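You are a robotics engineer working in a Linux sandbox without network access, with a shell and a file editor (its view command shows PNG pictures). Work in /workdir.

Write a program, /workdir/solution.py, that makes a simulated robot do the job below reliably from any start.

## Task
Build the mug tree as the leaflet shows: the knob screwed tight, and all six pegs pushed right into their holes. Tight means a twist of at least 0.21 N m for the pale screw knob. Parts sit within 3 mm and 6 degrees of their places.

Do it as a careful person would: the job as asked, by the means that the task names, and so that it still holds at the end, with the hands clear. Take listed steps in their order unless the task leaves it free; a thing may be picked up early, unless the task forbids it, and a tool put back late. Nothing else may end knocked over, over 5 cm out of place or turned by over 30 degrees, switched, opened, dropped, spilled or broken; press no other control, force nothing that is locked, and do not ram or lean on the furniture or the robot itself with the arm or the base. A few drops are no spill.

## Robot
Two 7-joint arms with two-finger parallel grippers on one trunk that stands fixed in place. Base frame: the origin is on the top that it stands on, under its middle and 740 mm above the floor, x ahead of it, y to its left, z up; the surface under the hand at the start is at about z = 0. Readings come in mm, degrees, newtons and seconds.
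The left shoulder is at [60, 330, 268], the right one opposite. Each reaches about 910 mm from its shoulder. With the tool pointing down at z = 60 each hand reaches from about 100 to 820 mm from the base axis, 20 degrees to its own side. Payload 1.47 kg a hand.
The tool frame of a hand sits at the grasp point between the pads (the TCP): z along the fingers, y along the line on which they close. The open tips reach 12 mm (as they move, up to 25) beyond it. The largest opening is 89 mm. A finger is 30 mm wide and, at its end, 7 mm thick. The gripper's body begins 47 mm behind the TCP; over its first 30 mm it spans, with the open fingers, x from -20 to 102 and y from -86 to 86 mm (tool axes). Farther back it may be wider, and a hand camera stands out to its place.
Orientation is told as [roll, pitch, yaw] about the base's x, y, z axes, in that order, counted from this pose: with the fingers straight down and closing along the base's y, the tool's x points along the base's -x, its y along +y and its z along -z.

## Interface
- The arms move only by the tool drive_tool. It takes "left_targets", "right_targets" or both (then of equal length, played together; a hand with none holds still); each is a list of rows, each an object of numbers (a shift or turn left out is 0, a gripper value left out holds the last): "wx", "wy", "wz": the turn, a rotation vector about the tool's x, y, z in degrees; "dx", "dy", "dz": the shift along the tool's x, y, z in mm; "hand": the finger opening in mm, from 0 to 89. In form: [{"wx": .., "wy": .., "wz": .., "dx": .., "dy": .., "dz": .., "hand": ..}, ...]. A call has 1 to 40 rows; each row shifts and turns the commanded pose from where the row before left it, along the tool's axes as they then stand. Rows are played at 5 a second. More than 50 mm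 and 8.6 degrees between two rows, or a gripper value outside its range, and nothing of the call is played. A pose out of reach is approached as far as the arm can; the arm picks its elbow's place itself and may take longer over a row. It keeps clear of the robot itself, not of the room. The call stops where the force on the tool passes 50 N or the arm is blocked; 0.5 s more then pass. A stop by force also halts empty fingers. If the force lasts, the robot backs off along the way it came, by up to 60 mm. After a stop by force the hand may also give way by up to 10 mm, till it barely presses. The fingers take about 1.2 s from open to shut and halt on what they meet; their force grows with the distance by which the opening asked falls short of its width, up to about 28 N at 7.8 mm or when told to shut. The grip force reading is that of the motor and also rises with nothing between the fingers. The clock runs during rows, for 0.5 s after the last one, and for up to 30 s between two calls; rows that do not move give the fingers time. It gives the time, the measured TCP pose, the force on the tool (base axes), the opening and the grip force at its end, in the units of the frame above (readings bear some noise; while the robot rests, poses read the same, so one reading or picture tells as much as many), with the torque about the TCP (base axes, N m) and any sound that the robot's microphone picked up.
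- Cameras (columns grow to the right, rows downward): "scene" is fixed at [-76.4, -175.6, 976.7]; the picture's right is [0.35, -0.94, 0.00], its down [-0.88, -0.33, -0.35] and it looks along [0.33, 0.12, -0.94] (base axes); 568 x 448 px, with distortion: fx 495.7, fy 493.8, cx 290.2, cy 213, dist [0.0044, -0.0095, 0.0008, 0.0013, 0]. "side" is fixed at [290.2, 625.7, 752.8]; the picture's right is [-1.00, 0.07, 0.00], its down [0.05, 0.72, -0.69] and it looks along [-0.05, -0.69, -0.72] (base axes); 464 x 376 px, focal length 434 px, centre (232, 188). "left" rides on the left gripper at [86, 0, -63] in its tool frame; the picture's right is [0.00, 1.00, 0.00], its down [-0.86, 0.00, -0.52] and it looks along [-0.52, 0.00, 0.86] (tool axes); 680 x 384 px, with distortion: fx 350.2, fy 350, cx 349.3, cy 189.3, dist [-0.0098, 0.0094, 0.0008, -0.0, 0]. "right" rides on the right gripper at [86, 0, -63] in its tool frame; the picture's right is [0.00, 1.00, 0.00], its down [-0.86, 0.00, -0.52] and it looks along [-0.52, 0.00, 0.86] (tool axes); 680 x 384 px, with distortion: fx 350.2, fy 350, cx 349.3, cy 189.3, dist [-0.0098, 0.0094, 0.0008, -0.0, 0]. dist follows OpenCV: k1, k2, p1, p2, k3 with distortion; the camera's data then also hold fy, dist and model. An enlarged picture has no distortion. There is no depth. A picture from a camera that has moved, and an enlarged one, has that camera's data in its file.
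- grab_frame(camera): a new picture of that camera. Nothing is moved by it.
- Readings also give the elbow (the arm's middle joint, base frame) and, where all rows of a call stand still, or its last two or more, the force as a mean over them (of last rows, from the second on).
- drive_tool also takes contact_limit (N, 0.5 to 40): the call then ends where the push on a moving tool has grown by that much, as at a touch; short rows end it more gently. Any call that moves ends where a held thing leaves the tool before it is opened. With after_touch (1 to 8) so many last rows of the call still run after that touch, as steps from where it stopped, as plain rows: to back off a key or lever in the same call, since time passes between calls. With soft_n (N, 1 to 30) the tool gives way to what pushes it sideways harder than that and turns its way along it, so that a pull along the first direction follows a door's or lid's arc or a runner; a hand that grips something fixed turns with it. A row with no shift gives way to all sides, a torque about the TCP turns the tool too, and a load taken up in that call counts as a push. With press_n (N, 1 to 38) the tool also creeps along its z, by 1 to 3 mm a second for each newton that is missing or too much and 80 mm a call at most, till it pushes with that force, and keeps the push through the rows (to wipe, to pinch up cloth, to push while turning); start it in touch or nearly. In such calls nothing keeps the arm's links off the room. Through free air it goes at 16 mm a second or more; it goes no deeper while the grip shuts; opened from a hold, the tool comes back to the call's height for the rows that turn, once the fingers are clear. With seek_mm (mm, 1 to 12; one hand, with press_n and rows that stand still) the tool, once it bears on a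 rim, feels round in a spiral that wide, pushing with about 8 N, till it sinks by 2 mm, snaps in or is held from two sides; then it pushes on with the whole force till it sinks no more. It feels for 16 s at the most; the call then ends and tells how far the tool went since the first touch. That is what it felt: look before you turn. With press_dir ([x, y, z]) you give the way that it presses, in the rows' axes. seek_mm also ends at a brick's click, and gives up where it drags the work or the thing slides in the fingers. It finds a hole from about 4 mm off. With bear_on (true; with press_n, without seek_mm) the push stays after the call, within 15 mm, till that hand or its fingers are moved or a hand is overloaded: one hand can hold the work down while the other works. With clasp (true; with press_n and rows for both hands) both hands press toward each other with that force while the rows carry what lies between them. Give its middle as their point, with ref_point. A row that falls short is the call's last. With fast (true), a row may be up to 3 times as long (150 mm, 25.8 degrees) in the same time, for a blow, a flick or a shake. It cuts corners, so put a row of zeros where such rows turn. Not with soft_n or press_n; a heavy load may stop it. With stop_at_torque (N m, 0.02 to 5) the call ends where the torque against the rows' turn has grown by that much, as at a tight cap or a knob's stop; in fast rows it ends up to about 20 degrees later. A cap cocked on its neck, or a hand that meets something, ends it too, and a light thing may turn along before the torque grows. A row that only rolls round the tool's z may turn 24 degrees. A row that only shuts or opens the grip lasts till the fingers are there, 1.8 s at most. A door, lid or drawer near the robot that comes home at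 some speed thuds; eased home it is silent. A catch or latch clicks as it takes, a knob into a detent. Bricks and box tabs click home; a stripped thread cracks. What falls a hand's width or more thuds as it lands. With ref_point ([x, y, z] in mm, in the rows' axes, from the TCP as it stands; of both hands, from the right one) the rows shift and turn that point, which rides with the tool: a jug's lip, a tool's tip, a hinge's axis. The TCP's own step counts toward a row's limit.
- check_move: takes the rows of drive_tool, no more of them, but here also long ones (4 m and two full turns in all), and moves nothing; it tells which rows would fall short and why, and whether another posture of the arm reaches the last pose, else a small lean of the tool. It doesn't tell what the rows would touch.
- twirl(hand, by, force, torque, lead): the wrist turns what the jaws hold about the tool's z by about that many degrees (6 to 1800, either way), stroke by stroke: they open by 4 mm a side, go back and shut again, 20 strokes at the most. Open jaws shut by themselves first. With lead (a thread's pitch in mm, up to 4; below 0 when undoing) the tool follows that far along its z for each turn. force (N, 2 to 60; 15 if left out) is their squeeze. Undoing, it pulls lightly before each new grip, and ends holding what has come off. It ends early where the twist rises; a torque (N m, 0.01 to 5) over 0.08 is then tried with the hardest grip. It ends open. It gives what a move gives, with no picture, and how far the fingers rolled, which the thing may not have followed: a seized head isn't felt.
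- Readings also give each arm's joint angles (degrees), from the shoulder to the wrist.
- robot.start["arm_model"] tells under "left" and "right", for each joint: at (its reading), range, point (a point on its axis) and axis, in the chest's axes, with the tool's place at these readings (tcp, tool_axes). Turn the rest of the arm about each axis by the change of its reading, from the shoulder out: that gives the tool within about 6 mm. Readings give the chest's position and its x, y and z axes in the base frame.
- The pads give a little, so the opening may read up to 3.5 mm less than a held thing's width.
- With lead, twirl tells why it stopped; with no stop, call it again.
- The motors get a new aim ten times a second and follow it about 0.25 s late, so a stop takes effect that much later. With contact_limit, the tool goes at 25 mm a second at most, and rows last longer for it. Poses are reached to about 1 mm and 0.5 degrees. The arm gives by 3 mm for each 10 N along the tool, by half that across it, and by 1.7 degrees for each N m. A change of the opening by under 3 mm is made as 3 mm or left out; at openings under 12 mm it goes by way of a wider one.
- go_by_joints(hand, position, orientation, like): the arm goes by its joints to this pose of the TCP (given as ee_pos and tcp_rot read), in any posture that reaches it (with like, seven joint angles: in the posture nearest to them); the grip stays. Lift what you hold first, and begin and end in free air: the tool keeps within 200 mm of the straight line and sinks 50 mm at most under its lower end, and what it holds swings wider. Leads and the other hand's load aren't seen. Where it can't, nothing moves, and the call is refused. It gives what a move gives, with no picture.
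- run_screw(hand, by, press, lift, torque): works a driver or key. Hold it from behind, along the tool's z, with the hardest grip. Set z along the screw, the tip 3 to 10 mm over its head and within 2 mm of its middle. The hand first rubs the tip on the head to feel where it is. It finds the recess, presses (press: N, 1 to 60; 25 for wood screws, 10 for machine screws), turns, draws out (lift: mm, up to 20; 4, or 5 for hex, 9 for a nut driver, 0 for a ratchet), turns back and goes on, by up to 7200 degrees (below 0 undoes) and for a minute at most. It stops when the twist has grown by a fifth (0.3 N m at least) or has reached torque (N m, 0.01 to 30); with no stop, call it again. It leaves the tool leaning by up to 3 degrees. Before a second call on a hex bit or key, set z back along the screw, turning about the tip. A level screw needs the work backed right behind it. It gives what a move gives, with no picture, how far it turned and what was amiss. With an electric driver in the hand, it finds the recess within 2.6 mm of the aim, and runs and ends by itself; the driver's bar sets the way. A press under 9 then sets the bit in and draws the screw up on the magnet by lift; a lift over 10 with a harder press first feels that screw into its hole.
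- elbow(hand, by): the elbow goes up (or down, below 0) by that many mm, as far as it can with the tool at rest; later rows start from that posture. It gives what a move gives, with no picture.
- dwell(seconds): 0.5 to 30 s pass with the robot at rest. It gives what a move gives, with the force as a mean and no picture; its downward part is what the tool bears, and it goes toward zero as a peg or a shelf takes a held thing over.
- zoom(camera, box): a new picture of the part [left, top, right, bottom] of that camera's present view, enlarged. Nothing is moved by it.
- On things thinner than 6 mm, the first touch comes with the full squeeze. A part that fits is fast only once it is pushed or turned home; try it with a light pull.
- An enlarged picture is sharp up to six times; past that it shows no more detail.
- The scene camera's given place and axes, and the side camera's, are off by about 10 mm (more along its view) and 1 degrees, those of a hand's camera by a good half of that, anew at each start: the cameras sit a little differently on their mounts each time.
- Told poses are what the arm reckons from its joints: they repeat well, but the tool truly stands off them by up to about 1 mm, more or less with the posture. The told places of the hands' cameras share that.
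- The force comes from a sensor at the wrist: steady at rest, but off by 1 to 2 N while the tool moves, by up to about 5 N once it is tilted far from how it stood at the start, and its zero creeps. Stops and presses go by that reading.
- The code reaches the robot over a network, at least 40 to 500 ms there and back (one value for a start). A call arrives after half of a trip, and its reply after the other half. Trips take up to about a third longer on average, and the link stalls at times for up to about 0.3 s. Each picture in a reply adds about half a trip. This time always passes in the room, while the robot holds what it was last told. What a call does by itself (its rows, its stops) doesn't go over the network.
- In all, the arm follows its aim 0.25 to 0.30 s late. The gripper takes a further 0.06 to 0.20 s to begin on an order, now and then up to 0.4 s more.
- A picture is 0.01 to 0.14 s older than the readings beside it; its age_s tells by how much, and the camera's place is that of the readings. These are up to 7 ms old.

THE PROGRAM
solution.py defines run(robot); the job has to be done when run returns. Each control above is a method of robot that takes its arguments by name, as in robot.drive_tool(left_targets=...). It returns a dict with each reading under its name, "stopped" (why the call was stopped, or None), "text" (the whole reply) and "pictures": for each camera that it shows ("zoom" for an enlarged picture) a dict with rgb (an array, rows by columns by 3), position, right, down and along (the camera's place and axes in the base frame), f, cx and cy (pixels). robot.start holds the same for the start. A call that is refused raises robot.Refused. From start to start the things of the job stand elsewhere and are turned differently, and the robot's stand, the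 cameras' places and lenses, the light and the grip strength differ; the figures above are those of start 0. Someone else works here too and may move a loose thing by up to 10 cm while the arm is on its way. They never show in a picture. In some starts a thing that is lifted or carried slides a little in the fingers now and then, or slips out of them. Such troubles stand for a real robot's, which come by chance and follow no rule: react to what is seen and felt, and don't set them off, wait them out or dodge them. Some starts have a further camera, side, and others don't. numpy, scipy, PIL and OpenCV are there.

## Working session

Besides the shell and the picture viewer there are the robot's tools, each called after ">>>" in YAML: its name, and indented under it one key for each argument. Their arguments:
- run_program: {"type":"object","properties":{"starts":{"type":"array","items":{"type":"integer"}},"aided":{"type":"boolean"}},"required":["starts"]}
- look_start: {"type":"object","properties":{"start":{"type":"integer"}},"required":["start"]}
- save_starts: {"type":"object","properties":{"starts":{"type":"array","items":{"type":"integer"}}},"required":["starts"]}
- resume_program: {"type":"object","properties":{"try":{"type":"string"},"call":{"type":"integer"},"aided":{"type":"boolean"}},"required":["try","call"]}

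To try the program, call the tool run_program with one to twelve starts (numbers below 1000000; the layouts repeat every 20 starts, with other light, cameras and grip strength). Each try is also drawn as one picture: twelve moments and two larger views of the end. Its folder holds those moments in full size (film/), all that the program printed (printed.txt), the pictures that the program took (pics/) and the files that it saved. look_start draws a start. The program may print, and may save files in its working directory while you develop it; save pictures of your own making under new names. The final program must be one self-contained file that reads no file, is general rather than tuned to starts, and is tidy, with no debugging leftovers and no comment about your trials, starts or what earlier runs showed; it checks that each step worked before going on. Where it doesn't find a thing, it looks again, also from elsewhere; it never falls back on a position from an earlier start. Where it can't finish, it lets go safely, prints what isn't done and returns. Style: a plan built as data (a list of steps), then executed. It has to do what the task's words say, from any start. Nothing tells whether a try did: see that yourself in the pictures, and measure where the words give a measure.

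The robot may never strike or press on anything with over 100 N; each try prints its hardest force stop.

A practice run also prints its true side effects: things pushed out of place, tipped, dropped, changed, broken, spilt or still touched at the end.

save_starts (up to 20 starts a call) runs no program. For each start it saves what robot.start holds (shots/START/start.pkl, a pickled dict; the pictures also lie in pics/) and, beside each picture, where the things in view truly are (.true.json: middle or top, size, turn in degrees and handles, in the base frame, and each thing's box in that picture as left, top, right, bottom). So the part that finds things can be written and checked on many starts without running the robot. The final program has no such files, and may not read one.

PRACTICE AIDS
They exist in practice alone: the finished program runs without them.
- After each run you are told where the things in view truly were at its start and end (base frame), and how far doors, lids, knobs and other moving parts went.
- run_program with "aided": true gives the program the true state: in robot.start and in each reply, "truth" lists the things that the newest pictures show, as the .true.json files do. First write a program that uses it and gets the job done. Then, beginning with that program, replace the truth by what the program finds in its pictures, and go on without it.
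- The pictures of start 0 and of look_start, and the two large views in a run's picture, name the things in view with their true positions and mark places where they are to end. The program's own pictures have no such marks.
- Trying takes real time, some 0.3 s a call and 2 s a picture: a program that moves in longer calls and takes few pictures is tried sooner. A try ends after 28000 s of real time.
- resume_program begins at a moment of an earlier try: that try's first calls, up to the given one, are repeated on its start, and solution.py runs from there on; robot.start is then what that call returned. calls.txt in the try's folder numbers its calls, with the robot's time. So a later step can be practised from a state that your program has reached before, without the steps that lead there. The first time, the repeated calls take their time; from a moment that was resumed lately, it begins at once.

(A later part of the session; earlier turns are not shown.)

```bash
cd /workdir && cat src/20_vision.py src/25_find.py
```

```text
# ---------------------------------------------------------------- shapes

def perpendicular(points, tangents, outward, eye):
    """Normals of the planes through the eye and these pieces of edge, pointing outward."""
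    normals = unit(np.cross(tangents, points - eye))
    return normals * np.where(np.sum(normals * outward, -1) < 0, -1, 1)[:, None]


@dataclass
class Edges:
    """Points on edges, with the normals of the planes in which the eye sees them."""
    points: np.ndarray
    normals: np.ndarray

    def __add__(self, other):
        return Edges(np.r_[self.points, other.points], np.r_[self.normals, other.normals])

    def __getitem__(self, which):
        return Edges(self.points[which], self.normals[which])

    def moved(self, T):
        return Edges(apply(T, self.points), self.normals @ T[:3, :3].T)


class Turned:
    """A part turned on a lathe. Its frame is at the middle of its underside, z along its axis."""

    def __init__(self, name, colour, profile, bore=0.0, holes=False):
        self.name, self.colour, self.bore, self.holes = name, colour, bore, holes
        self.profile = np.array(profile, float)
        self.radius, self.height = self.profile.max(0)
        self.middle = UP * self.height / 2

    def rings(self, count=24):
        around = heading(np.linspace(0, 360, count, endpoint=False))
        return self.profile[:, None, :1] * around + self.profile[:, None, 1:] * UP

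    def outline(self, eye):
        """Where the line of sight grazes the part, seen from a point in its frame."""
        closed = np.r_[[[0, self.profile[0, 1]]], self.profile, [[0, self.profile[-1, 1]]]]
        steps = np.diff(closed, axis=0)
        faces = unit(steps[:, ::-1] * [1, -1])
        distance, towards = max(norm(eye[:2]), 1e-6), bearing(eye)
        level = np.sum(faces * (closed[:-1] - [0, eye[2]]), 1)
        spacing = max(1.5, self.radius / 14)
        points, tangents, outward = [], [], []
        for start, step, (out, up), offset in zip(closed, steps, faces, level):
            if abs(offset) < abs(out) * distance:
                count = int(norm(step) / spacing + 0.7)
                r, z = (start + (np.arange(count)[:, None] + 0.5) / max(count, 1) * step).T
                for side in (-1, 1):
                    way = heading(towards + side * np.degrees(np.arccos(offset / (out * distance))))
                    points.append(r[:, None] * way + z[:, None] * UP)
                    tangents.append(np.tile(step[0] * way + step[1] * UP, (count, 1)))
                    outward.append(np.tile(out * way + up * UP, (count, 1)))
        for k, (r, z) in enumerate(self.profile):
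            if steps[k, 0] * steps[k + 1, 1] > steps[k, 1] * steps[k + 1, 0]:
                angles = np.linspace(0, 360, int(2 * np.pi * r / spacing) + 1, endpoint=False)
                facing = faces[k:k + 2, :1] * distance * np.cos(np.radians(angles - towards)) - level[k:k + 2, None]
                ways = heading(angles[facing[0] * facing[1] < 0])
                out, up = faces[k] + faces[k + 1]
                points.append(r * ways + z * UP)
                tangents.append(np.cross(UP, ways))
                outward.append(out * ways + up * UP)
        points, tangents, outward = map(np.concatenate, (points, tangents, outward))
        return Edges(points, perpendicular(points, tangents, outward, eye))

    def marks(self, eye, bore=True, holes=True):
        """The rims of the bore and of the peg holes that face the eye."""
        around = heading(np.arange(0, 360, 15.0))
        rims = []
        if bore and self.bore and abs(unit(eye - self.middle)[2]) > 0.5:
            rims.append(self.bore * around + UP * self.height * (eye[2] > 0))
        for angle in HOLE_BEARINGS if holes and self.holes else ():
            mouth, axis = hole(angle)
            if unit(eye - mouth) @ heading(angle) > 0.25:
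                rims.append(hole_rim(angle, around))
        edges = Edges(np.empty((0, 3)), np.empty((0, 3)))
        for rim in rims:
            edges += Edges(rim, perpendicular(rim, np.roll(rim, 1, 0) - np.roll(rim, -1, 0), rim - rim.mean(0), eye))
        return edges

    def balls(self):
        """Balls that cover the part."""
        radius = min(self.radius, self.height / 2)
        heights = np.linspace(0.8 * radius, self.height - 0.8 * radius, int(self.height / radius / 1.5) + 1)
        return np.array([(0, 0, z, self.radius + 1) for z in heights])

    def tiers(self):
        """Cylinders (radius, bottom, top) that cover the part: one for its wide end, one for what is slender."""
        r, z = self.profile.T
        last = min(np.flatnonzero(r > self.radius / 2)[-1] + 1, len(r) - 1)
        return [(self.radius, z[0], z[last])] + [(r[last:].max(), z[last], self.height)] * int(z[last] < self.height - 5)


def hole(angle):
    """The mouth of a hub's peg hole and its axis, pointing out."""
    return heading(angle) * HUB.radius + UP * HOLE_HEIGHT, heading(angle, HOLE_RISE)


def hole_rim(angle, around):
    """Points where the hole meets the hub's wall, or nearer to or farther from its axis as `around` is scaled."""
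    side, up = around[:, :1] * HOLE_RADIUS, around[:, 1:2] * HOLE_RADIUS
    out = np.sqrt(HUB.radius ** 2 - side ** 2)
    rise = np.radians(HOLE_RISE)
    z = HOLE_HEIGHT + up / np.cos(rise) + (out - HUB.radius) * np.tan(rise)
    return out * heading(angle) + side * heading(angle + 90) + z * UP


HOLE_BEARINGS, HOLE_HEIGHT, HOLE_RISE, HOLE_RADIUS = (0.0, 120.0, 240.0), 30.5, 40.0, 5.1
HUB = Turned("hub", "pale", [(21.7, 0), (28.2, 2.8), (28.9, 4.9), (29, 40.7), (27.8, 44.4), (24.3, 49), (20.9, 50)],
             4.6, True)
SPACER = Turned("spacer", "red", [(17, 0), (18, 2), (18, 5), (14, 9), (17.5, 20), (17.5, 32), (14, 43), (18, 47),
                                  (18, 50), (17, 52)], 4.6)
COLLAR = Turned("collar", "red", [(13.5, 0), (18.3, 7), (18.3, 13), (13.5, 20)], 4.6)
KNOB = Turned("knob", "pale", [(11.7, 0), (13.1, 1.5), (13, 4.8), (8.5, 11), (12.1, 15), (15.7, 21), (15.7, 30),
                               (14.8, 33), (7.4, 42.4), (2.5, 47.2), (0.5, 48)])
PEG = Turned("peg", "dark", [(5, 0), (5, 27.7), (7.3, 29.7), (7.4, 32.7), (6, 35.6), (7.1, 49), (6.4, 63), (5.4, 79.5),
                             (8.6, 85), (8.5, 90.5), (0.4, 95)])
DISC = Turned("foot", "red", [(80, 0), (80, 11), (72, 18)])
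FOOT = Turned("foot", "red", [(80, 0), (80, 11), (72, 18), (58, 21), (32, 24), (22, 30), (14.5, 40), (23.5, 58),
                              (21.5, 73), (14, 85), (20.5, 94), (20, 98)])
ROD = Turned("rod", "steel", [(4, 98), (4, 279.8), (2.8, 281)])
MALLET_HEAD = Turned("mallet", "brown", [(33, 0), (37, 12), (35, 70), (28, 88)])
MALLET = Turned("mallet", "brown", [(45, 0), (45, 100), (22, 110), (22, 245)])


# ---------------------------------------------------------------- pictures

TONES = np.float32([[1, -1, 0], [0, 1, -1], [1 / 3, 1 / 3, 1 / 3]]).T
TONE_WEIGHTS = np.float32([3.0, 3.0, 1.0])


def soft_step(value, width):
    return 0.5 + 0.5 * np.tanh(value / width / 2)


def finger_blocks(opening):
    """The corners of boxes that cover the fingers and their links, in the tool frame."""
    half, tip = opening / 2, fingertip_reach(opening)
    boxes = [((-15, 15), (half, half + 7.3), (tip - 46, tip)), ((-8, 8), (half, half + 14.5), (tip - 60, tip - 17)),
             ((-20, 20), (half + 4, half + 40), (tip - 62, tip - 38))]
    return [np.array(list(itertools.product(*box))) * [1, side, 1] for box in boxes for side in (-1, 1)]


def told_frame(picture):
    u, _, v = np.linalg.svd(np.c_[picture["right"], picture["down"], picture["along"]])
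    return pose(picture["position"], u @ v)


class View:
    """A picture without its distortion, as tones: log red/green, log green/blue and log brightness."""

    def __init__(self, picture, frame, table=0.0, tool=None, opening=None, in_way=np.empty((0, 4))):
        self.frame, self.table, self.tool, self.opening, self.in_way = frame, table, tool, opening, in_way
        self.focal = np.array([picture["f"], picture.get("fy", picture["f"])])
        self.centre = np.array([picture["cx"], picture["cy"]])
        rgb = np.ascontiguousarray(picture["rgb"])
        if "dist" in picture:
            lens = np.r_[np.c_[np.diag(self.focal), self.centre], [[0, 0, 1]]]
            rgb = cv2.undistort(rgb, lens, np.array(picture["dist"]))
        self.light = cv2.GaussianBlur(rgb.astype(np.float32), (0, 0), 0.7) + 6
        self.tones = np.log(self.light) @ TONES
        self.size = np.array(rgb.shape[1::-1])

    @property
    def eye(self):
        return self.frame[:3, 3]

    def in_tool_frame(self):
        view = copy.copy(self)
        view.frame, view.tool = inverse(self.tool) @ self.frame, np.eye(4)
        view.in_way = np.c_[apply(inverse(self.tool), self.in_way[:, :3]), self.in_way[:, 3]]
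        return view

    def depth(self, points):
        return (points - self.eye) @ self.frame[:3, 2]

    def project(self, points):
        local = (np.asarray(points) - self.eye) @ self.frame[:3, :3]
        return local[..., :2] / np.maximum(local[..., 2:], 1.0) * self.focal + self.centre

    def on_plane(self, pixels, z=0.0):
        rays = np.concatenate([(pixels - self.centre) / self.focal, np.ones(pixels.shape[:-1] + (1,))], -1)
        rays = rays @ self.frame[:3, :3].T
        return self.eye + rays * (z - self.eye[2]) / np.minimum(rays[..., 2:], -1e-6)

    def sample(self, image, pixels):
        """An image's values at any array of pixels; zero outside it."""
        flat = np.clip(pixels.reshape(-1, 2), -9, 9000).astype(np.float32)
        grid = np.resize(flat, (len(flat) // 256 + 1, 256, 2))
        values = cv2.remap(image, grid, None, cv2.INTER_LINEAR)
        return values.reshape((-1,) + image.shape[2:])[:len(flat)].reshape(pixels.shape[:-1] + image.shape[2:])

    def shows(self, points):
        return (self.sample(self.clear, self.project(points)) > 0.9) & (self.depth(points) > 20)

    def paint(self, mask, points, value=1.0):
        """Marks what the convex hull of these points covers."""
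        if (self.depth(points) > 3).all():
            corners = cv2.convexHull(np.clip(self.project(points), -9000, 9000).astype(np.float32))
            cv2.fillConvexPoly(mask, np.round(corners * 8).astype(np.int32), value, shift=3)

    def silhouette(self, shape, frame):
        mask = np.zeros(self.size[::-1], np.float32)
        rings = apply(frame, shape.rings())
        for lower, upper in zip(rings, rings[1:]):
            self.paint(mask, np.r_[lower, upper])
        return mask

    @cached_property
    def clear(self):
        """Where the picture shows the room and not the hand's own fingers or the balls that are in its way."""
        hidden = np.ones(self.size[::-1], np.float32)
        hidden[3:-3, 3:-3] = 0
        for block in finger_blocks(self.opening) if self.tool is not None else ():
            self.paint(hidden, apply(self.tool, block))
        for ball in self.in_way[self.depth(self.in_way[:, :3]) > self.in_way[:, 3]]:
            centre, size = self.project(ball[:3]), 1.1 * ball[3] * self.focal[0] / self.depth(ball[:3])
            cv2.circle(hidden, np.clip(centre, -9000, 9000).astype(int).tolist(), int(size), 1.0, -1)
        return 1 - cv2.dilate(hidden, np.ones((int(self.focal[0] / 120) * 2 + 1,) * 2))

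    @cached_property
    def colours(self):
        """How much each pixel looks like each material."""
        red, yellow, bright = np.moveaxis(self.tones - np.float32(self.table), -1, 0)
        small = cv2.resize(np.clip(bright * 60 + 128, 0, 255).astype(np.uint8), None, fx=0.25, fy=0.25)
        around = (cv2.resize(cv2.medianBlur(small, 31), self.size).astype(np.float32) - 128) / 60
        reddish = soft_step(red - 0.07 - 0.35 * np.maximum(yellow, 0.1), 0.02)
        return {"red": reddish,
                "pale": soft_step(yellow + 0.05 * np.clip(bright, -1, 1) - 0.115, 0.02) * (1 - reddish),
                "dark": soft_step(np.maximum(around, -0.4) - bright - 0.27, 0.05) * soft_step(red + 0.06, 0.02),
                "brown": soft_step(yellow - 0.11, 0.02) * soft_step(0.25 - red, 0.03) * soft_step(-bright, 0.08),
                "paper": soft_step(-red - yellow - 0.12, 0.025) * soft_step(bright, 0.08)}

    def normals(self, edges):
        return unit((edges.normals @ self.frame[:3, :3])[:, :2] / self.focal)

    def contrast(self, edges, offsets):
        """How sharply the tones change at these distances (mm) outward of each edge point."""
        scale = self.focal[0] / self.depth(edges.points)[:, None, None]
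        normals = self.normals(edges)[:, None]
        pixels = self.project(edges.points)[:, None] + normals * offsets[:, None] * scale
        step = np.maximum(1.0, 0.6 * (offsets[1] - offsets[0]) * scale) * normals
        along = np.clip(0.5 * scale, 0.7, 3.0) * normals[..., ::-1] * [1, -1]
        outer, inner = (sum(self.sample(self.light, pixels + k * along + side) for k in (-1, 0, 1)) for side in (step, -step))
        level = cv2.blur(outer + inner, (15, 1)) / 2 + 1e-3
        inside = ((pixels > 3) & (pixels < self.size - 4)).all(-1)
        return norm((outer - inner) / level @ TONES * TONE_WEIGHTS) * inside

    def find_edges(self, edges, reach):
        """The pixel of the sharpest edge within reach (mm) of each point, and how clear it is (0 to 1)."""
        scale = self.focal[0] / self.depth(edges.points)
        reach = max(reach, 2.0 / np.median(scale))
        offsets = np.linspace(-reach, reach, 25)
        contrast = self.contrast(edges, offsets)
        peaks = (contrast[:, 1:-1] >= contrast[:, :-2]) & (contrast[:, 1:-1] >= contrast[:, 2:])
        best = 1 + np.argmax(contrast[:, 1:-1] * peaks * (1 - 0.6 * (offsets[1:-1] / reach) ** 2), 1)
        rows = np.arange(len(best))
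        before, peak, after = (contrast[rows, best + k] for k in (-1, 0, 1))
        fraction = np.clip((after - before) / (2 * (2 * peak - before - after) + 1e-6), -0.5, 0.5)
        distance = (offsets[best] + fraction * (offsets[1] - offsets[0])) * scale
        pixels = self.project(edges.points) + self.normals(edges) * distance[:, None]
        return pixels, np.clip((peak - 0.04) / 0.14, 0, 1) * peaks[rows, best - 1]


# ---------------------------------------------------------------- measuring things

@dataclass(eq=False)
class Thing:
    """A part and its frame."""
    shape: Turned
    frame: np.ndarray

    @property
    def place(self):
        return self.frame[:3, 3]

    @property
    def axis(self):
        return self.frame[:3, 2]

    @property
    def upright(self):
        return abs(self.axis[2]) > 0.9

    @property
    def middle(self):
        return apply(self.frame, self.shape.middle)

    @property
    def yaw(self):
        return bearing(self.frame[:3, 0])

    def moved(self, T):
        return Thing(self.shape, T @ self.frame)

    def balls(self):
        balls = self.shape.balls()
        return np.c_[apply(self.frame, balls[:, :3]), balls[:, 3]]

    def cylinders(self):
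< truncated lines 305-372 >
...fter(motion(state))]
        if not seen:
            break
        clearness = np.concatenate([item[4] for item in seen])
        pixel = np.concatenate([view.depth(apply(motion(state), points)) / view.focal[0] for view, points, *_ in seen])

        def misses(values):
            return pixel * np.concatenate([np.sum((view.project(apply(motion(values), points)) - pixels) * normals, 1)
                                           for view, points, normals, pixels, _ in seen])

        noise = 0.08 + 0.35 * pixel
        J = np.array([misses(state + 0.01 * np.eye(6)[k]) - misses(state) for k in free]).T / 0.01
        for _ in range(6):
            miss = misses(state)
            weight = 0.25 * clearness / (1 + (miss / (noise + window / 8)) ** 2) ** 2 / noise ** 2
            state[free] -= np.linalg.solve(J.T @ (weight[:, None] * J) + np.diag(spread[free] ** -2.0),
                                           J.T @ (weight * miss) + state[free] / spread[free] ** 2)
        agreement = float(np.mean((np.abs(misses(state)) < 0.3 + pixel) * np.minimum(2 * clearness, 1)))
        count = len(pixel)
    return Fit(motion(state), agreement, count)


def best_shift(seen, axes, spread, reach):
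    """The shift, up to reach, that lays the most edge points on edges."""
    steps = np.linspace(-reach, reach, 2 * int(min(reach / 0.7, 12)) + 1)
    grid = np.array(list(itertools.product(*[steps[np.abs(steps) <= 3 * s + 1e-6] for s in spread])))
    votes = -0.5 * np.sum((grid / np.maximum(spread, 1e-6)) ** 2, 1)
    offsets = np.linspace(-1.8 * reach, 1.8 * reach, 2 * len(steps) + 9)
    for view, edges in seen:
        edges = edges[::len(edges.points) // 120 + 1]
        strength = np.minimum(view.contrast(edges, offsets) / 0.3, 1)
        index = np.round((grid @ axes.T @ edges.normals.T - offsets[0]) / (offsets[1] - offsets[0])).astype(int)
        votes += strength[np.arange(len(strength)), np.clip(index, 0, len(offsets) - 1)].sum(1)
    return grid[np.argmax(votes)]


def finger_edges(opening, eye):
    """The outline of the fingers in the tool frame."""
    pieces = [((15.3, 6.9, -4), (15.3, 6.9, -14), (0, 1, 0), 8), ((15.3, 3.3, -0.8), (15.3, 5.5, -0.8), (0, 0, 1), 4),
              ((7.4, 13.8, -23), (7.4, 13.8, -33), (0, 1, 0), 8)]
    if opening > 45:
        pieces += [((9, 0, 0.2), (-9, 0, 0.2), (0, -1, 1), 10), ((-14.8, 0, -7), (-14.8, 0, -34), (-1, -1, 0), 16)]
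    corner = np.array([0, opening / 2, fingertip_reach(opening)])
    rows = np.array([(point + corner, np.subtract(end, start), outward) for start, end, outward, count in pieces
                     for point in np.linspace(start, end, count)])
    points, tangents, outward = np.concatenate([rows, rows * [1, -1, 1]]).transpose(1, 0, 2)
    return Edges(points, perpendicular(points, tangents, outward, eye))


def camera_mount(views):
    """A hand camera's true frame in the tool frame, from where it sees the fingers at several openings."""
    views = [view.in_tool_frame() for view in views]
    told = views[0].frame
    sideways = np.arange(-21, 21.1, 1.2)
    shifts = np.array(list(itertools.product(sideways, sideways, np.arange(-35, 35.1, 2.5))))
    votes = 0
    for view in views:
        edges = finger_edges(view.opening, view.eye)[::2]
        pixels, step = view.project(edges.points + (shifts @ CAMERA_AXES.T)[:, None]), 3 * view.normals(edges)
        bright = np.ascontiguousarray(view.tones[..., 2])
        votes += np.clip(view.sample(bright, pixels + step) - view.sample(bright, pixels - step), -0.5, 0.5).sum(1)

    def edges_after(motion):
        return [(view, finger_edges(view.opening, apply(inverse(motion), view.eye)).moved(motion)) for view in views]

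    found = align(edges_after, told, np.array([6, 6, 12, 0.5, 0.5, 0.5]), shifts[np.argmax(votes)], (2, 1.2, 0.8, 0.6))
    return inverse(found.motion) @ told, found.agreement


# ---------------------------------------------------------------- finding things

WORK_AREA = ((-90.0, -620.0), (720.0, 600.0))
BLOCK_TOP, SOCKET_FLOOR, SOCKET_PITCH = 28.0, 8.0, 48.0
LEAFLET_WIDTH, LEAFLET_HEIGHT, LEAFLET_RUN, LEAFLET_DEPTH = 420.0, 265.0, 134.0, 193.0
LEAFLET_FACE = np.array([(run, side * LEAFLET_WIDTH / 2, z) for side in (-1, 1)
                         for run, z in ((0, 0), (LEAFLET_RUN, LEAFLET_HEIGHT))])


def grid(low, high, step):
    return np.array(list(itertools.product(*[np.arange(a, b + 1e-6, step) for a, b in zip(low, high)], [0.0])))


def table_tones(views):
    """The usual tones of the table in front of the robot, if these views of one camera show enough of it."""
    places = grid((120, -340), (460, 400), 10)
    tones = np.concatenate([view.sample(view.tones, view.project(places))[view.shows(places)] for view in views])
    return np.median(tones, 0) if len(tones) > 100 else None


def likeness(view, shape, R, places, floor=0.0):
    """How well a picture shows the shape, turned by R, at each place (0 to 1), and how much of it is in sight.

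    What is less than `floor` up the shape's axis is taken as hidden.
    """
    profile = shape.profile[shape.profile[:, 1] >= floor]
    middle = places + R @ shape.middle
    sight = unit(middle - view.eye)
    side = unit(np.cross(sight, R[:, 2]))
    ways = heading(np.arange(0, 360, 22.5))
    ways = ways[:, :1] * side[:, None] + ways[:, 1:2] * np.cross(sight, side)[:, None]
    local = ways @ R
    r, z = np.moveaxis(profile[np.argmax(np.stack([norm(local[..., :2]), local[..., 2]], -1) @ profile.T, -1)], -1, 0)
    rim = (r[..., None] * unit(local * [1, 1, 0]) + z[..., None] * UP) @ R.T + places[:, None]
    heights = np.tile(np.linspace(profile[0, 1], shape.height, 6)[1:-1], 2)
    flanks = side[:, None] * np.repeat([1, -1], 4)[:, None]
    spine = places[:, None] + heights[:, None] * R[:, 2]
    rim = np.concatenate([rim, spine + flanks * np.interp(heights, *profile.T[::-1])[:, None]], 1)
    core = np.concatenate([0.5 * (rim[:, :16] + middle[:, None]), spine], 1)
    step = np.concatenate([ways, flanks], 1) * max(3.0, shape.radius / 14)
    inner, outer, core = view.project(rim - step), view.project(rim + step), view.project(core)
    weight = np.ones(rim.shape[:2])
    weight[:, 16:] = np.clip(shape.height * norm(np.cross(sight, R[:, 2])) / shape.radius / 2 - 0.7, 0, 2)[:, None]
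    shown = view.sample(view.clear, inner) * view.sample(view.clear, outer) * weight
    own = view.colours[shape.colour]
    score = view.sample(own, inner) * (0.4 + 0.6 * view.sample(own, core)) * (1 - view.sample(own, outer))
    return (score * shown).sum(1) / (shown.sum(1) + 1e-6), shown.sum(1) / weight.sum(1)


def standing(shape):
    """The frame of the shape as it stands over the origin; pegs stand in the sockets of their block."""
    return pose(UP * SOCKET_FLOOR * (shape is PEG))


def lying(shape, yaw):
    """The frame of the shape as it lies with its middle over the origin."""
    return pose_with(shape.middle, UP * min(shape.radius, 7.8 if shape is PEG else 99), swing(UP, heading(yaw)))


def evidence(views, shape, frame, places):
    """How well all the pictures agree that the shape rests like this at each place."""
    floor = BLOCK_TOP - SOCKET_FLOOR if shape is PEG and frame[2, 2] > 0.9 else 0.0
    scores, shown = np.array([likeness(view, shape, frame[:3, :3], places + frame[:3, 3], floor)
                              for view in views]).transpose(1, 0, 2)
    weights = np.clip(2 * shown - 0.6, 0, 1)
    return (scores * weights).sum(0) / (weights.sum(0) + 0.12), weights.sum(0)


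def presence(view, thing):
    """How much of the thing's own colour a view shows on its axis."""
    spine = apply(thing.frame, UP * np.linspace(0.3, 0.9, 7)[:, None] * thing.shape.height)
    spine = spine[view.shows(spine)]
    return view.sample(view.colours[thing.shape.colour], view.project(spine)).mean() if len(spine) else 0.0


def candidates(views, shape, frames, places, most):
    """The places and ways of resting at which the shape shows best, as pairs of score and thing."""
    middles = places + apply(frames[0], shape.middle)
    hits = sum(view.sample(view.colours[shape.colour] * view.clear, view.project(middles)) for view in views)
    places = places[hits > 0.4 * np.maximum(sum(view.shows(middles) for view in views), 1)]
    if not len(places):
        return []
    scores = np.array([evidence(views, shape, frame, places)[0] for frame in frames])
    best, found = scores.max(0), []
    while len(found) < most and best.max() > 0.2:
        k = np.argmax(best)
        found.append((best[k], Thing(shape, shifted(frames[np.argmax(scores[:, k])], places[k]))))
        best[norm(places - places[k]) < max(1.5 * shape.radius, 22)] = 0
    return found


def settle(views, thing, reach=4.0, hiding=()):
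    """The thing where its edges show it to rest, and how well they agree."""
    spread = (reach, reach, 0, 0, 0, 0) if thing.upright else (reach, reach, 0, 0, 0, 8)
    found = fit(views, [thing], spread, hiding=[*hiding, *socket(thing)], reach=reach, holes=False)
    return thing.moved(found.motion), found.agreement


def socket(thing):
    """The wood that hides the lower end of a peg that stands in its block."""
    stands = thing.shape is PEG and thing.upright
    return [Thing(Turned("block", "pale", [(12, 0), (12, BLOCK_TOP - SOCKET_FLOOR)]), thing.frame)] if stands else []


def find_parts(views, wanted, places, may_lie):
    """As many of each shape as are wanted and can be seen, each blot of colour taken for one thing only."""
    rated = []
    for shape, count in wanted.items():
        ways = [[standing(shape)]]
        if shape in may_lie:
            ways.append([lying(shape, yaw) for yaw in range(0, 360, 10 if shape is PEG else 20)])
        for frames in ways:
            for score, thing in candidates(views, shape, frames, places, count + 2):
                thing, agreement = settle(views, thing)
                rated.append((0.6 * score + 0.4 * agreement, thing))
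    in_block = [thing for _, thing in rated if socket(thing)]
    for k, (score, thing) in enumerate(rated):
        if thing in in_block:
            neighbours = sum(abs(norm(thing.place - other.place) - SOCKET_PITCH) < 4 for other in in_block)
            rated[k] = score + 0.1 * min(neighbours, 2), thing
    found = []
    for score, thing in sorted(rated, key=lambda pair: -pair[0]):
        alone = all(norm((thing.middle - other.middle)[:2]) > thing.shape.radius + other.shape.radius for other in found)
        if score > 0.42 and alone and sum(other.shape is thing.shape for other in found) < wanted[thing.shape]:
            found.append(thing)
    return found


def find_foot(views):
    rated = []
    for score, disc in candidates(views, DISC, [np.eye(4)], grid(*WORK_AREA, 7), 3):
        foot, agreement = settle(views, Thing(FOOT, disc.frame), 7.0)
        rated.append((score + agreement, foot))
    score, foot = max(rated, key=lambda pair: pair[0], default=(0, None))
    return foot if score > 0.7 else None


def find_mallet(views, places):
    rated = candidates(views, MALLET_HEAD, [np.eye(4)], places, 1)
    return [Thing(MALLET, head.frame) for score, head in rated if score > 0.35]


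def find_leaflet(views):
    """The frame of the leaflet's stand: at the middle of its front edge, x pointing away from the reader."""
    slope = unit([LEAFLET_RUN, 0, LEAFLET_HEIGHT])
    half = np.array([LEAFLET_WIDTH, np.hypot(LEAFLET_RUN, LEAFLET_HEIGHT)]) / 2
    border = np.array([point for s in np.linspace(-0.85, 0.85, 5) for end in (-1, 1) for point in ((s, end), (end, s))])
    papers = [cv2.morphologyEx(view.colours["paper"], cv2.MORPH_CLOSE, np.ones((9, 9))) for view in views]
    trials = [(yaw, grid((300, -200), (850, 750), 25)) for yaw in range(-75, 76, 7)]
    for margin in (25.0, 9.0):
        rated = []
        for yaw, places in trials:
            flat = [border * half + np.where(np.abs(border) == 1, border, 0) * way * margin for way in (-1, 1)]
            inner, outer = ((points[:, :1] * [0, 1, 0] + (points[:, 1:] + half[1]) * slope) @ rotation(UP * yaw).T
                            + places[:, None] for points in flat)
            votes = 0
            for view, paper in zip(views, papers):
                a, b = view.project(inner), view.project(outer)
                votes += (view.sample(view.clear, a) * view.sample(view.clear, b)
                          * (view.sample(paper, a) * (1 - view.sample(paper, b)) - 0.3)).sum(1)
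            rated.append((votes.max(), yaw, places[np.argmax(votes)]))
        votes, yaw, place = max(rated, key=lambda item: item[0])
        trials = [(yaw + turn, grid(place[:2] - 35, place[:2] + 35, 5)) for turn in range(-10, 11, 2)]
    return pose(place, rotation(UP * yaw)) if votes > 4 else None


def find_wall(views):
    """The brick wall behind the table, as the level unit vector toward it and its distance; or None."""
    points, votes = [], []
    for view in views:
        pixels = grid((4, 4), view.size - 5, 5)[:, :2]
        floor = view.on_plane(pixels)
        vote = np.minimum(view.sample(cv2.blur(view.colours["red"], (17, 17)), pixels), 0.7) - 0.35
        points.append(floor)
        votes.append(vote * view.sample(view.clear, pixels) * (norm(floor - view.eye) < 3000))
    points, votes = np.concatenate(points), np.concatenate(votes)
    rated = []
    for way in heading(np.arange(-90, 91, 2.0)):
        beyond = np.cumsum(np.histogram(np.minimum(points @ way, 1499), 240, (300, 1500), weights=votes)[0][::-1])[::-1]
        rated.append((beyond.max(), way, 300 + 5.0 * np.argmax(beyond)))
    votes, way, distance = max(rated, key=lambda item: item[0])
    return (way, distance) if votes > 12 else None


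def hole_yaw(views, hub, guess=None):
    """The hub turned so that its holes lie on the dark spots that the pictures show, and how dark those are."""
    turns = np.arange(-60, 60, 2.0) if guess is None else np.arange(-guess, guess + 1, 1.0)
    angles = (turns[:, None] + HOLE_BEARINGS).ravel()
    around = heading(np.arange(0, 360, 45.0))
    inner, outer = (apply(hub.frame, [hole_rim(angle, around * scale) for angle in angles]) for scale in (0.5, 1.6))
    votes = 0
    for view in views:
        bright = np.ascontiguousarray(view.tones[..., 2])
        a, b = view.project(inner), view.project(outer)
        facing = np.sum(unit(view.eye - inner.mean(1)) * (heading(angles) @ hub.frame[:3, :3].T), 1)
        darker = np.clip(view.sample(bright, b) - view.sample(bright, a), -0.5, 0.7) * view.sample(view.clear, b)
        votes += ((np.median(darker, 1) + darker.mean(1)) / 2 * np.clip(5 * facing - 0.5, 0, 1)).reshape(-1, 3).sum(1)
    return Thing(HUB, hub.frame @ pose(np.zeros(3), rotation(UP * turns[np.argmax(votes)]))), votes.max()


def measure_holes(view, hub, guess, hiding=()):
    """The hub, whose place is known, turned exactly as the rims of its holes show."""
    hub, _ = hole_yaw([view], hub, guess)
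    return hub.moved(fit([view], [hub], (0.5, 0.5, 0.5, 0, 0, 2), hub.frame, hiding, 1.5).motion)
```

```bash
cd /workdir && sed -n 300,376p src/20_vision.py; cat src/30_room.py src/40_bench.py
```

```text
    def balls(self):
        balls = self.shape.balls()
        return np.c_[apply(self.frame, balls[:, :3]), balls[:, 3]]

    def cylinders(self):
        return [(*self.place[:2], radius, *sorted(self.place[2] + self.axis[2] * np.array(ends)))
                for radius, *ends in self.shape.tiers()]


def visible_edges(view, things, hiding=(), bore=True, holes=True):
    """The edges of these things that no finger and no other thing hides."""
    everything = [*things, *hiding]
    masks = [view.silhouette(thing.shape, thing.frame) for thing in everything]
    found = Edges(np.empty((0, 3)), np.empty((0, 3)))
    for thing, own in zip(things, masks):
        eye = apply(inverse(thing.frame), view.eye)
        outline = thing.shape.outline(eye).moved(thing.frame)
        margin = np.maximum(1.5, 0.4 * view.focal[0] / np.maximum(view.depth(outline.points), 10))[:, None]
        edges = outline[view.sample(own, view.project(outline.points) + margin * view.normals(outline)) < 0.5]
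        edges += thing.shape.marks(eye, bore, holes).moved(thing.frame)
        pixels = view.project(edges.points)
        shown = (view.sample(view.clear, pixels) > 0.9) & (view.depth(edges.points) > 20)
        for other, mask in zip(everything, masks):
            if other is not thing:
                covered = view.sample(cv2.dilate(mask, np.ones((5, 5))), pixels) > 0.1
                shown &= ~(covered & in_front(other, edges.points, view.eye))
        found += edges[shown]
    return found


def in_front(thing, points, eye):
    """Whether the thing, where it covers these points in a picture, is the nearer."""
    start, ends = apply(inverse(thing.frame), eye), apply(inverse(thing.frame), points)
    samples = ends[:, None] + unit(start - ends)[:, None] * np.arange(0.0, 320.0, 3.0)[:, None]
    r, z = thing.shape.profile.T
    inside = norm(samples[..., :2]) < np.interp(samples[..., 2], z, r, left=-9, right=-9) + 1.5
    return inside.any(1)


@dataclass
class Fit:
    """A motion that brings things to where pictures show them, and the share of their edges that then agree."""
    motion: np.ndarray
    agreement: float
    count: int


def fit(views, things, spread, about=None, hiding=(), reach=4.0, **marks):
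    """Moves things as one body till their edges meet those in the pictures.

    `spread` tells how far they may be off: shifts along and turns round the axes of the frame `about`.
    """
    def edges_after(motion):
        moved = [thing.moved(motion) for thing in things]
        pairs = [(view, visible_edges(view, moved, hiding, **marks)) for view in views]
        return [(view, edges) for view, edges in pairs if len(edges.points)]

    about = pose(things[0].middle) if about is None else about
    shift = best_shift(edges_after(np.eye(4)), about[:3, :3], np.array(spread[:3], float), reach)
    return align(edges_after, about, np.array(spread, float), shift, (min(reach, 3.0), 2.0, 1.2, 0.8))


def align(edges_after, about, spread, shift, windows):
    """Seeks each edge within a narrowing window, and each time solves for the motion that meets them best."""
    state, free = np.r_[shift, 0, 0, 0], np.flatnonzero(spread)

    def motion(values):
        return about @ pose(values[:3], rotation(values[3:])) @ inverse(about)

    agreement, count = 0.0, 0
    for window in windows:
        seen = [(view, apply(inverse(motion(state)), edges.points), view.normals(edges), *view.find_edges(edges, window))
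                for view, edges in edges_after(motion(state))]
        if not seen:
            break
        clearness = np.concatenate([item[4] for item in seen])
        pixel = np.concatenate([view.depth(apply(motion(state), points)) / view.focal[0] for view, points, *_ in seen])


# ---------------------------------------------------------------- routes

TRUNK = [(0, 0, 54, 0, 115), (45, 0, 42, 70, 115), (-75, 0, 45, 70, 115), (-25, 0, 40, 100, 250),
         (-65, 0, 42, 250, 400), (-110, 0, 45, 400, 560), (-150, 0, 45, 560, 720)]
CRUISE_HEIGHTS = (0.0, 210.0, 330.0, 410.0)
NEEDED_GAP, AMPLE_GAP = 4.0, 28.0


@dataclass
class Obstacles:
    """Upright cylinders (x, y, radius, bottom, top), balls, the leaflet's frame and the wall."""
    cylinders: list = field(default_factory=list)
    balls: list = field(default_factory=list)
    leaflet: np.ndarray = None
    wall: tuple = None

    def gap(self, balls):
        """How far each of these balls is from the nearest obstacle."""
        x, y, z, radius = np.moveaxis(balls.astype(np.float32), -1, 0)
        gap = z + np.float32(NEEDED_GAP - 1)
        gap = np.where(gap - radius > NEEDED_GAP + 6, 3 * gap - 2 * (radius + NEEDED_GAP + 6), gap)
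        for cx, cy, r, bottom, top in np.float32(self.cylinders):
            out, over = np.hypot(x - cx, y - cy) - r, np.maximum(z - top, bottom - z)
            gap = np.minimum(gap, np.hypot(np.maximum(out, 0), np.maximum(over, 0))
                             + np.minimum(np.maximum(out, over), 0))
        for cx, cy, cz, r in np.float32(self.balls):
            gap = np.minimum(gap, np.sqrt((x - cx) ** 2 + (y - cy) ** 2 + (z - cz) ** 2) - r)
        if self.leaflet is not None:
            depth, side, _ = np.moveaxis(apply(inverse(self.leaflet), balls[..., :3]), -1, 0)
            face = unit([-LEAFLET_HEIGHT, LEAFLET_RUN]) @ [depth.ravel(), z.ravel()]
            stand = np.max([face.reshape(z.shape), z - LEAFLET_HEIGHT, np.abs(side) - LEAFLET_WIDTH / 2], 0)
            gap = np.minimum(gap, np.minimum(stand - 4, LEAFLET_DEPTH + 10 - depth))
        if self.wall is not None:
            gap = np.minimum(gap, self.wall[1] - 15 - balls[..., :3] @ self.wall[0])
        return gap - radius


def arc(start, goal, centre, long_way, count):
    """Poses that swing about the shoulder from start to goal, the tool turning one way round or the other."""
    s = np.arange(1, count + 1) / count
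    a, b = start[:3, 3] - centre, goal[:3, 3] - centre
    radius = norm(a[:2]) + s * (norm(b[:2]) - norm(a[:2]))
    path = np.tile(np.eye(4), (count, 1, 1))
    path[:, :3, 3] = centre + radius[:, None] * heading(bearing(a) + s * wrap(bearing(b) - bearing(a)))
    path[:, 2, 3] = start[2, 3] + s * (goal[2, 3] - start[2, 3])
    quaternion = Rotation.from_matrix(goal[:3, :3] @ start[:3, :3].T).as_quat()
    twist = wrap(2 * np.degrees(np.arctan2(quaternion[2], quaternion[3])))
    rest = rotation_vector(rotation(-UP * twist) @ goal[:3, :3] @ start[:3, :3].T)
    twist -= 360 * np.sign(twist) * long_way
    path[:, :3, :3] = rotation(s[:, None] * UP * twist) @ rotation(s[:, None] * rest) @ start[:3, :3]
    return path


@dataclass
class Choices:
    """Manoeuvres (poses joined by straight moves) of which any one will do, and the things they may come close to."""
    manoeuvres: list
    close_to: list = ()
    costs: list = None


@dataclass
class Route:
    """A way to the first pose of a manoeuvre, the room along it, and the posture in which the manoeuvre ends."""
    choice: int
    path: np.ndarray
    gaps: np.ndarray
    work: np.ndarray
    joints: np.ndarray
    cost: float


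class Planner:
    """Tries manoeuvres in thought, for reach and for room."""

    def __init__(self, arm, bench, opening=None, load=None, start=None):
        self.arm, self.linkage, self.bench = arm, arm.linkage, bench
        self.start, self.joints = start or (arm.aim, arm.joints)
        self.bare = hand_balls(arm.opening if opening is None else opening)
        self.loaded = np.r_[self.bare, load.balls()] if load else self.bare

    def gaps(self, balls, paths, postures, obstacles):
        """The room that is left to the arm and to these balls of its hand, at each pose of each path."""
        hand = np.einsum("nkij,sj->nksi", paths[..., :3, :3], balls[:, :3]) + paths[..., None, :3, 3]
        hand = np.concatenate([hand, np.broadcast_to(balls[:, 3:], hand.shape[:-1] + (1,))], -1)
        links = self.linkage.balls(postures.reshape(-1, 7)).reshape(paths.shape[:2] + (9, 4))
        gap = obstacles.gap(np.concatenate([hand, links[:, :, :6]], 2)).min(-1)
        base = Obstacles([(*self.linkage.shoulder[:2], 58.0, 0.0, 200.0)]).gap(hand).min(-1)
        apart = norm(hand[:, :, :6, None, :3] - links[:, :, None, 6:, :3])
        own = (apart - hand[:, :, :6, None, 3] - links[:, :, None, 6:, 3]).min((-1, -2))
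        return np.minimum(np.minimum(gap, base), own + 8)

    def slack(self, postures):
        return np.minimum(postures - self.linkage.low, self.linkage.high - postures).min(-1)

    def routes(self, choices, alone=False, away=()):
        """Routes that work, the best first; if need be, as if the arm were `alone` and some things `away`."""
        mover = None if alone else self.arm
        obstacles, near = (self.bench.obstacles(mover, [*away, *more]) for more in ((), choices.close_to))
        ways, works, picks = [], [], []
        for choice, poses in enumerate(choices.manoeuvres):
            work = np.concatenate([poses[0][None]] + [line(a, b, 6) for a, b in zip(poses, poses[1:])])
            floor = -1.0
            for height in CRUISE_HEIGHTS:
                over = [shifted(T, UP * max(0.0, height - T[2, 3])) for T in (self.start, poses[0])]
                if over[0][2, 3] + over[1][2, 3] < floor + 30:
                    continue
                floor = over[0][2, 3] + over[1][2, 3]
                for long_way in (False, True):
                    swing_round = arc(over[0], over[1], self.linkage.shoulder, long_way, 22)
                    if lengths(over[0], swing_round)[1].sum() < 325:
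                        ways.append(np.concatenate([line(self.start, over[0], 6), swing_round,
                                                    line(over[1], poses[0], 7)]))
                        works.append(work)
                        picks.append(choice)
        if not ways:
            return []
        ways, works = np.array(ways), np.array(works)
        count = ways.shape[1]
        postures, short = self.linkage.follow(self.joints, np.concatenate([ways, works], 1))
        slack = self.slack(postures)
        jerk = np.abs(np.diff(postures, axis=1)).max((1, 2))
        least_slack = min(2.0, self.slack(self.joints) - 0.5)
        good = np.flatnonzero((short.max(1) < 2.5) & (slack[:, :count].min(1) > least_slack)
                              & (slack[:, count:].min(1) > 4) & (jerk < 32))
        if not len(good):
            return []
        on_way = self.gaps(self.loaded, ways[good], postures[good, :count], obstacles)
        at_work = self.gaps(self.bare, works[good], postures[good, count:], near).min(1)
        here = self.gaps(self.loaded, self.start[None, None], self.joints[None, None], obstacles)[0, 0]
        found = []
        for k, gaps, work_gap in zip(good, on_way, at_work):
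            shifts, turns = lengths(self.start, ways[k])
            run = np.cumsum(shifts + 2 * turns)
            wanted = np.minimum(min(here - 2, NEEDED_GAP) + run / 8, NEEDED_GAP + (run[-1] - run) / 8).clip(None, 20)
            if work_gap < NEEDED_GAP or (gaps < np.minimum(wanted, (wanted + NEEDED_GAP) / 2)).any():
                continue
            cost = np.maximum(shifts / ROW_SHIFT, turns / ROW_TURN).sum() / 5
            cost += 0.4 * max(0, AMPLE_GAP - work_gap) + 2 * max(0, (wanted - gaps).max())
            cost += 0.15 * max(0, 30 - slack[k, count:].min()) + 0.1 * max(0, jerk[k] - 15)
            cost += 0.05 * max(0, 35 - postures[k, count:, 3].min()) + 0.03 * max(0, abs(postures[k, -1, 2]) - 45)
            cost += 0 if choices.costs is None else choices.costs[picks[k]]
            found.append(Route(picks[k], ways[k], gaps, works[k], postures[k, -1], float(cost)))
        return sorted(found, key=lambda route: route.cost)


# ---------------------------------------------------------------- what stands where

KIT = {HUB: 2, SPACER: 1, COLLAR: 1, KNOB: 1, PEG: 6}
UNSEEN_TABLE = (280.0, 0.0, 520.0, 0.0, 285.0)
SWEEP = [(112, 345, 408), (72, 310, 450)]  # the room that a hand needs to turn the knob: radius, bottom, top


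class Camera:
    """A hand's camera, with its true place on the hand and the tones in which it shows the table."""

    def __init__(self, arm):
        self.arm, self.rig = arm, arm.rig
        self.mount, self.table = pose(CAMERA_PLACE, CAMERA_AXES), None

    def look(self, point=None, size=None):
        """A new view; with a point, an enlarged one that shows `size` mm round it from top to bottom."""
        arm = self.arm
        frame = arm.pose @ self.mount
        if point is None:
            picture = self.rig.call("grab_frame", camera=arm.side)["pictures"][arm.side]
        else:
            lens = self.rig.robot.start["pictures"][arm.side]
            whole, local = np.array(lens["rgb"].shape[1::-1]), apply(inverse(frame), point)
            half = whole / 2 * np.clip(size * lens["f"] / local[2] / whole[1], 1 / 6, 0.99)
            middle = np.clip(local[:2] / local[2] * lens["f"] + [lens["cx"], lens["cy"]], half, whole - half)
            box = np.r_[middle - half, middle + half].round().astype(int).tolist()
            picture = self.rig.call("zoom", camera=arm.side, box=box)["pictures"]["zoom"]
        return View(picture, frame, self.table, arm.pose, arm.opening, self.rig.other(arm).balls())

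    def calibrate(self, views):
        """Works out the camera's place and the table's tones from its first views, and puts those views right."""
        mount, agreement = camera_mount(views)
        if agreement < 0.4:
            raise Trouble(f"the {self.arm.side} camera does not show its fingers clearly")
        self.mount = mount
        for view in views:
            view.frame = view.tool @ mount
        self.table = table_tones(views)
        for view in views:
            view.table = self.table


class Bench:
    """What is known about the things on the table."""

    def __init__(self, rig):
        self.rig = rig
        self.leaflet = self.wall = self.foot = self.rod = None
        self.stack, self.pegs, self.loose, self.bystanders = [], [], [], []
        self.sockets, self.mirages = [], []
        self.overviews = self.start_views()
        self.place_scenery(self.overviews)

    @property
    def tree(self):
        return [self.foot, self.rod, *self.stack, *self.pegs] if self.foot else []

    @property
    def hubs(self):
        return [part for part in self.stack if part.shape is HUB]

    def move_tree(self, motion):
        for part in self.tree:
            part.frame = motion @ part.frame

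    def obstacles(self, arm=None, without=()):
        """All that is in the way of this arm; without an arm, the robot's arms are left out."""
        found = Obstacles(TRUNK + [(x, y, 35, 0, BLOCK_TOP) for x, y, _ in self.sockets], [], self.leaflet, self.wall)
        if self.foot is None:
            found.cylinders.append(UNSEEN_TABLE)
        for thing in [*self.tree, *self.loose, *self.bystanders]:
            if thing not in without:
                found.cylinders += thing.cylinders() if thing.upright else []
                found.balls += [] if thing.upright else list(thing.balls())
        if arm:
            other = self.rig.other(arm)
            found.balls += list(other.balls())
            if other.duty == "screwing":
                found.cylinders += [(*self.foot.place[:2], *tier) for tier in SWEEP]
        return found

    def start_views(self):
        """The pictures of the start that show enough of the table to tell its tones."""
        views = []
        for name, picture in self.rig.robot.start["pictures"].items():
            own = [(arm.pose, arm.opening) for arm in self.rig.arms if arm.side == name] or [(None, None)]
            arms = np.concatenate([arm.balls() for arm in self.rig.arms if arm.side != name])
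            view = View(picture, told_frame(picture), None, *own[0], arms)
            view.table = table_tones([view])
            if view.table is not None:
                views.append(view)
        return views

    def place_scenery(self, views):
        """Finds the leaflet and the wall, and leaves the leaflet's pictures of the parts out of these views."""
        leaflet = find_leaflet(views)
        self.leaflet = self.leaflet if leaflet is None else leaflet
        for view in views if self.leaflet is not None else ():
            view.paint(view.clear, apply(self.leaflet, LEAFLET_FACE), 0.0)
        self.wall = find_wall(views) or self.wall

    def wanted(self):
        """How many of each shape should be loose on the table."""
        used = [*self.stack, *self.pegs, *[arm.load for arm in self.rig.arms if arm.load]]
        return {shape: count - sum(part.shape is shape for part in used) for shape, count in KIT.items()}

    def missing(self):
        return [shape for shape, count in self.wanted().items() if sum(t.shape is shape for t in self.loose) < count]

    def places(self, step):
        """Where a loose thing might rest."""
        places = grid(*WORK_AREA, step)
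        solid = Obstacles(TRUNK + [(*arm.linkage.shoulder[:2], 55, 0, 99) for arm in self.rig.arms], wall=self.wall)
        solid.cylinders += [(*place[:2], 12, 0, 99) for place in self.mirages]
        solid.cylinders += [tier for thing in [self.foot, *self.bystanders] for tier in thing.cylinders()]
        return places[solid.gap(np.c_[places + UP * 10, np.zeros(len(places))]) > 4]

    def take_stock(self, views, may_lie):
        """Finds everything anew in views from above. What none of them shows is taken to be where it was."""
        self.place_scenery(self.overviews + views)
        self.overviews = []
        self.place_foot(views)
        self.bystanders = find_mallet(views, self.places(8)) or self.bystanders
        for view, part in itertools.product(views, self.stack + self.pegs):
            view.paint(view.clear, apply(part.frame, part.shape.rings().reshape(-1, 3)), 0.0)
        unseen = [thing for thing in self.loose if not any(view.shows(thing.middle) for view in views)]
        wanted = {shape: count - sum(t.shape is shape for t in unseen) for shape, count in self.wanted().items()}
        self.loose = unseen + find_parts(views, {s: n for s, n in wanted.items() if n > 0}, self.places(4), may_lie)
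        for thing in self.loose:
            if thing.shape is HUB and thing.upright:
                thing.frame = hole_yaw(views, thing)[0].frame
        standing_pegs = [thing.place for thing in self.loose if socket(thing)]
        self.sockets = standing_pegs + [old for old in self.sockets if all(norm(old - new) > 8 for new in standing_pegs)]

    def place_foot(self, views):
        foot = find_foot(views)
        if foot and self.foot:
            self.move_tree(pose(foot.place - self.foot.place))
        elif foot:
            self.foot, self.rod = foot, Thing(ROD, foot.frame)
        elif self.foot is None:
            raise Lost("the foot is not to be seen")

    def confirm(self, view, thing, reach):
        """Measures a loose thing in a close view. Returns the motion from where it was thought to be."""
        others = [other for other in [*self.loose, *self.tree] if other is not thing]
        found, agreement = settle([view], thing, reach, others)
        if agreement < 0.4 or presence(view, found) < 0.25:
            raise Lost(f"the {thing.shape.name} is not where it was")
        motion, thing.frame = found.frame @ inverse(thing.frame), found.frame
        return motion

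    def measure_tree(self, views, parts, reach, hiding=()):
        """Moves the tree to where these views show these parts of it."""
        others = [part for part in self.tree if part not in parts]
        found = fit(views, parts, (reach, reach, 1, 0, 0, 0), None, [*others, *hiding], reach, holes=False)
        if found.agreement < 0.4 or found.count < 20:
            raise Lost("the tree is not where it was")
        self.move_tree(pose(found.motion[:3, 3] * [1, 1, 0]))

    def measure_hub(self, view, hub, shift, turn, hiding=()):
        """A hub on the rod as a view from its side shows it; it may be off by about this shift and this turn."""
        others = [*[part for part in self.tree if part not in (hub, self.rod)], *hiding]
        found = fit([view], [hub], (shift, shift, 2, 0, 0, 0), None, others, shift, holes=False)
        if found.agreement < 0.4:
            raise Lost("a hub is not where it should be")
        return measure_holes(view, hub.moved(found.motion), turn, others)

    def free_spots(self, near, count=5):
        """Places of bare table in both arms' reach that have room round them, the nearest first."""
        places = grid((170, -220), (470, 260), 20)
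        room = self.obstacles().gap(np.c_[places + UP * 30, np.zeros(len(places))])
        costs = norm(places - near) / 3 + np.abs(places[:, 1]) / 3 + 3 * np.maximum(110 - room, 0)
        spots = []
        for k in np.argsort(costs):
            if room[k] > 48 and len(spots) < count and all(norm(places[k] - spot) > 70 for spot in spots):
                spots.append(places[k])
        return spots
```

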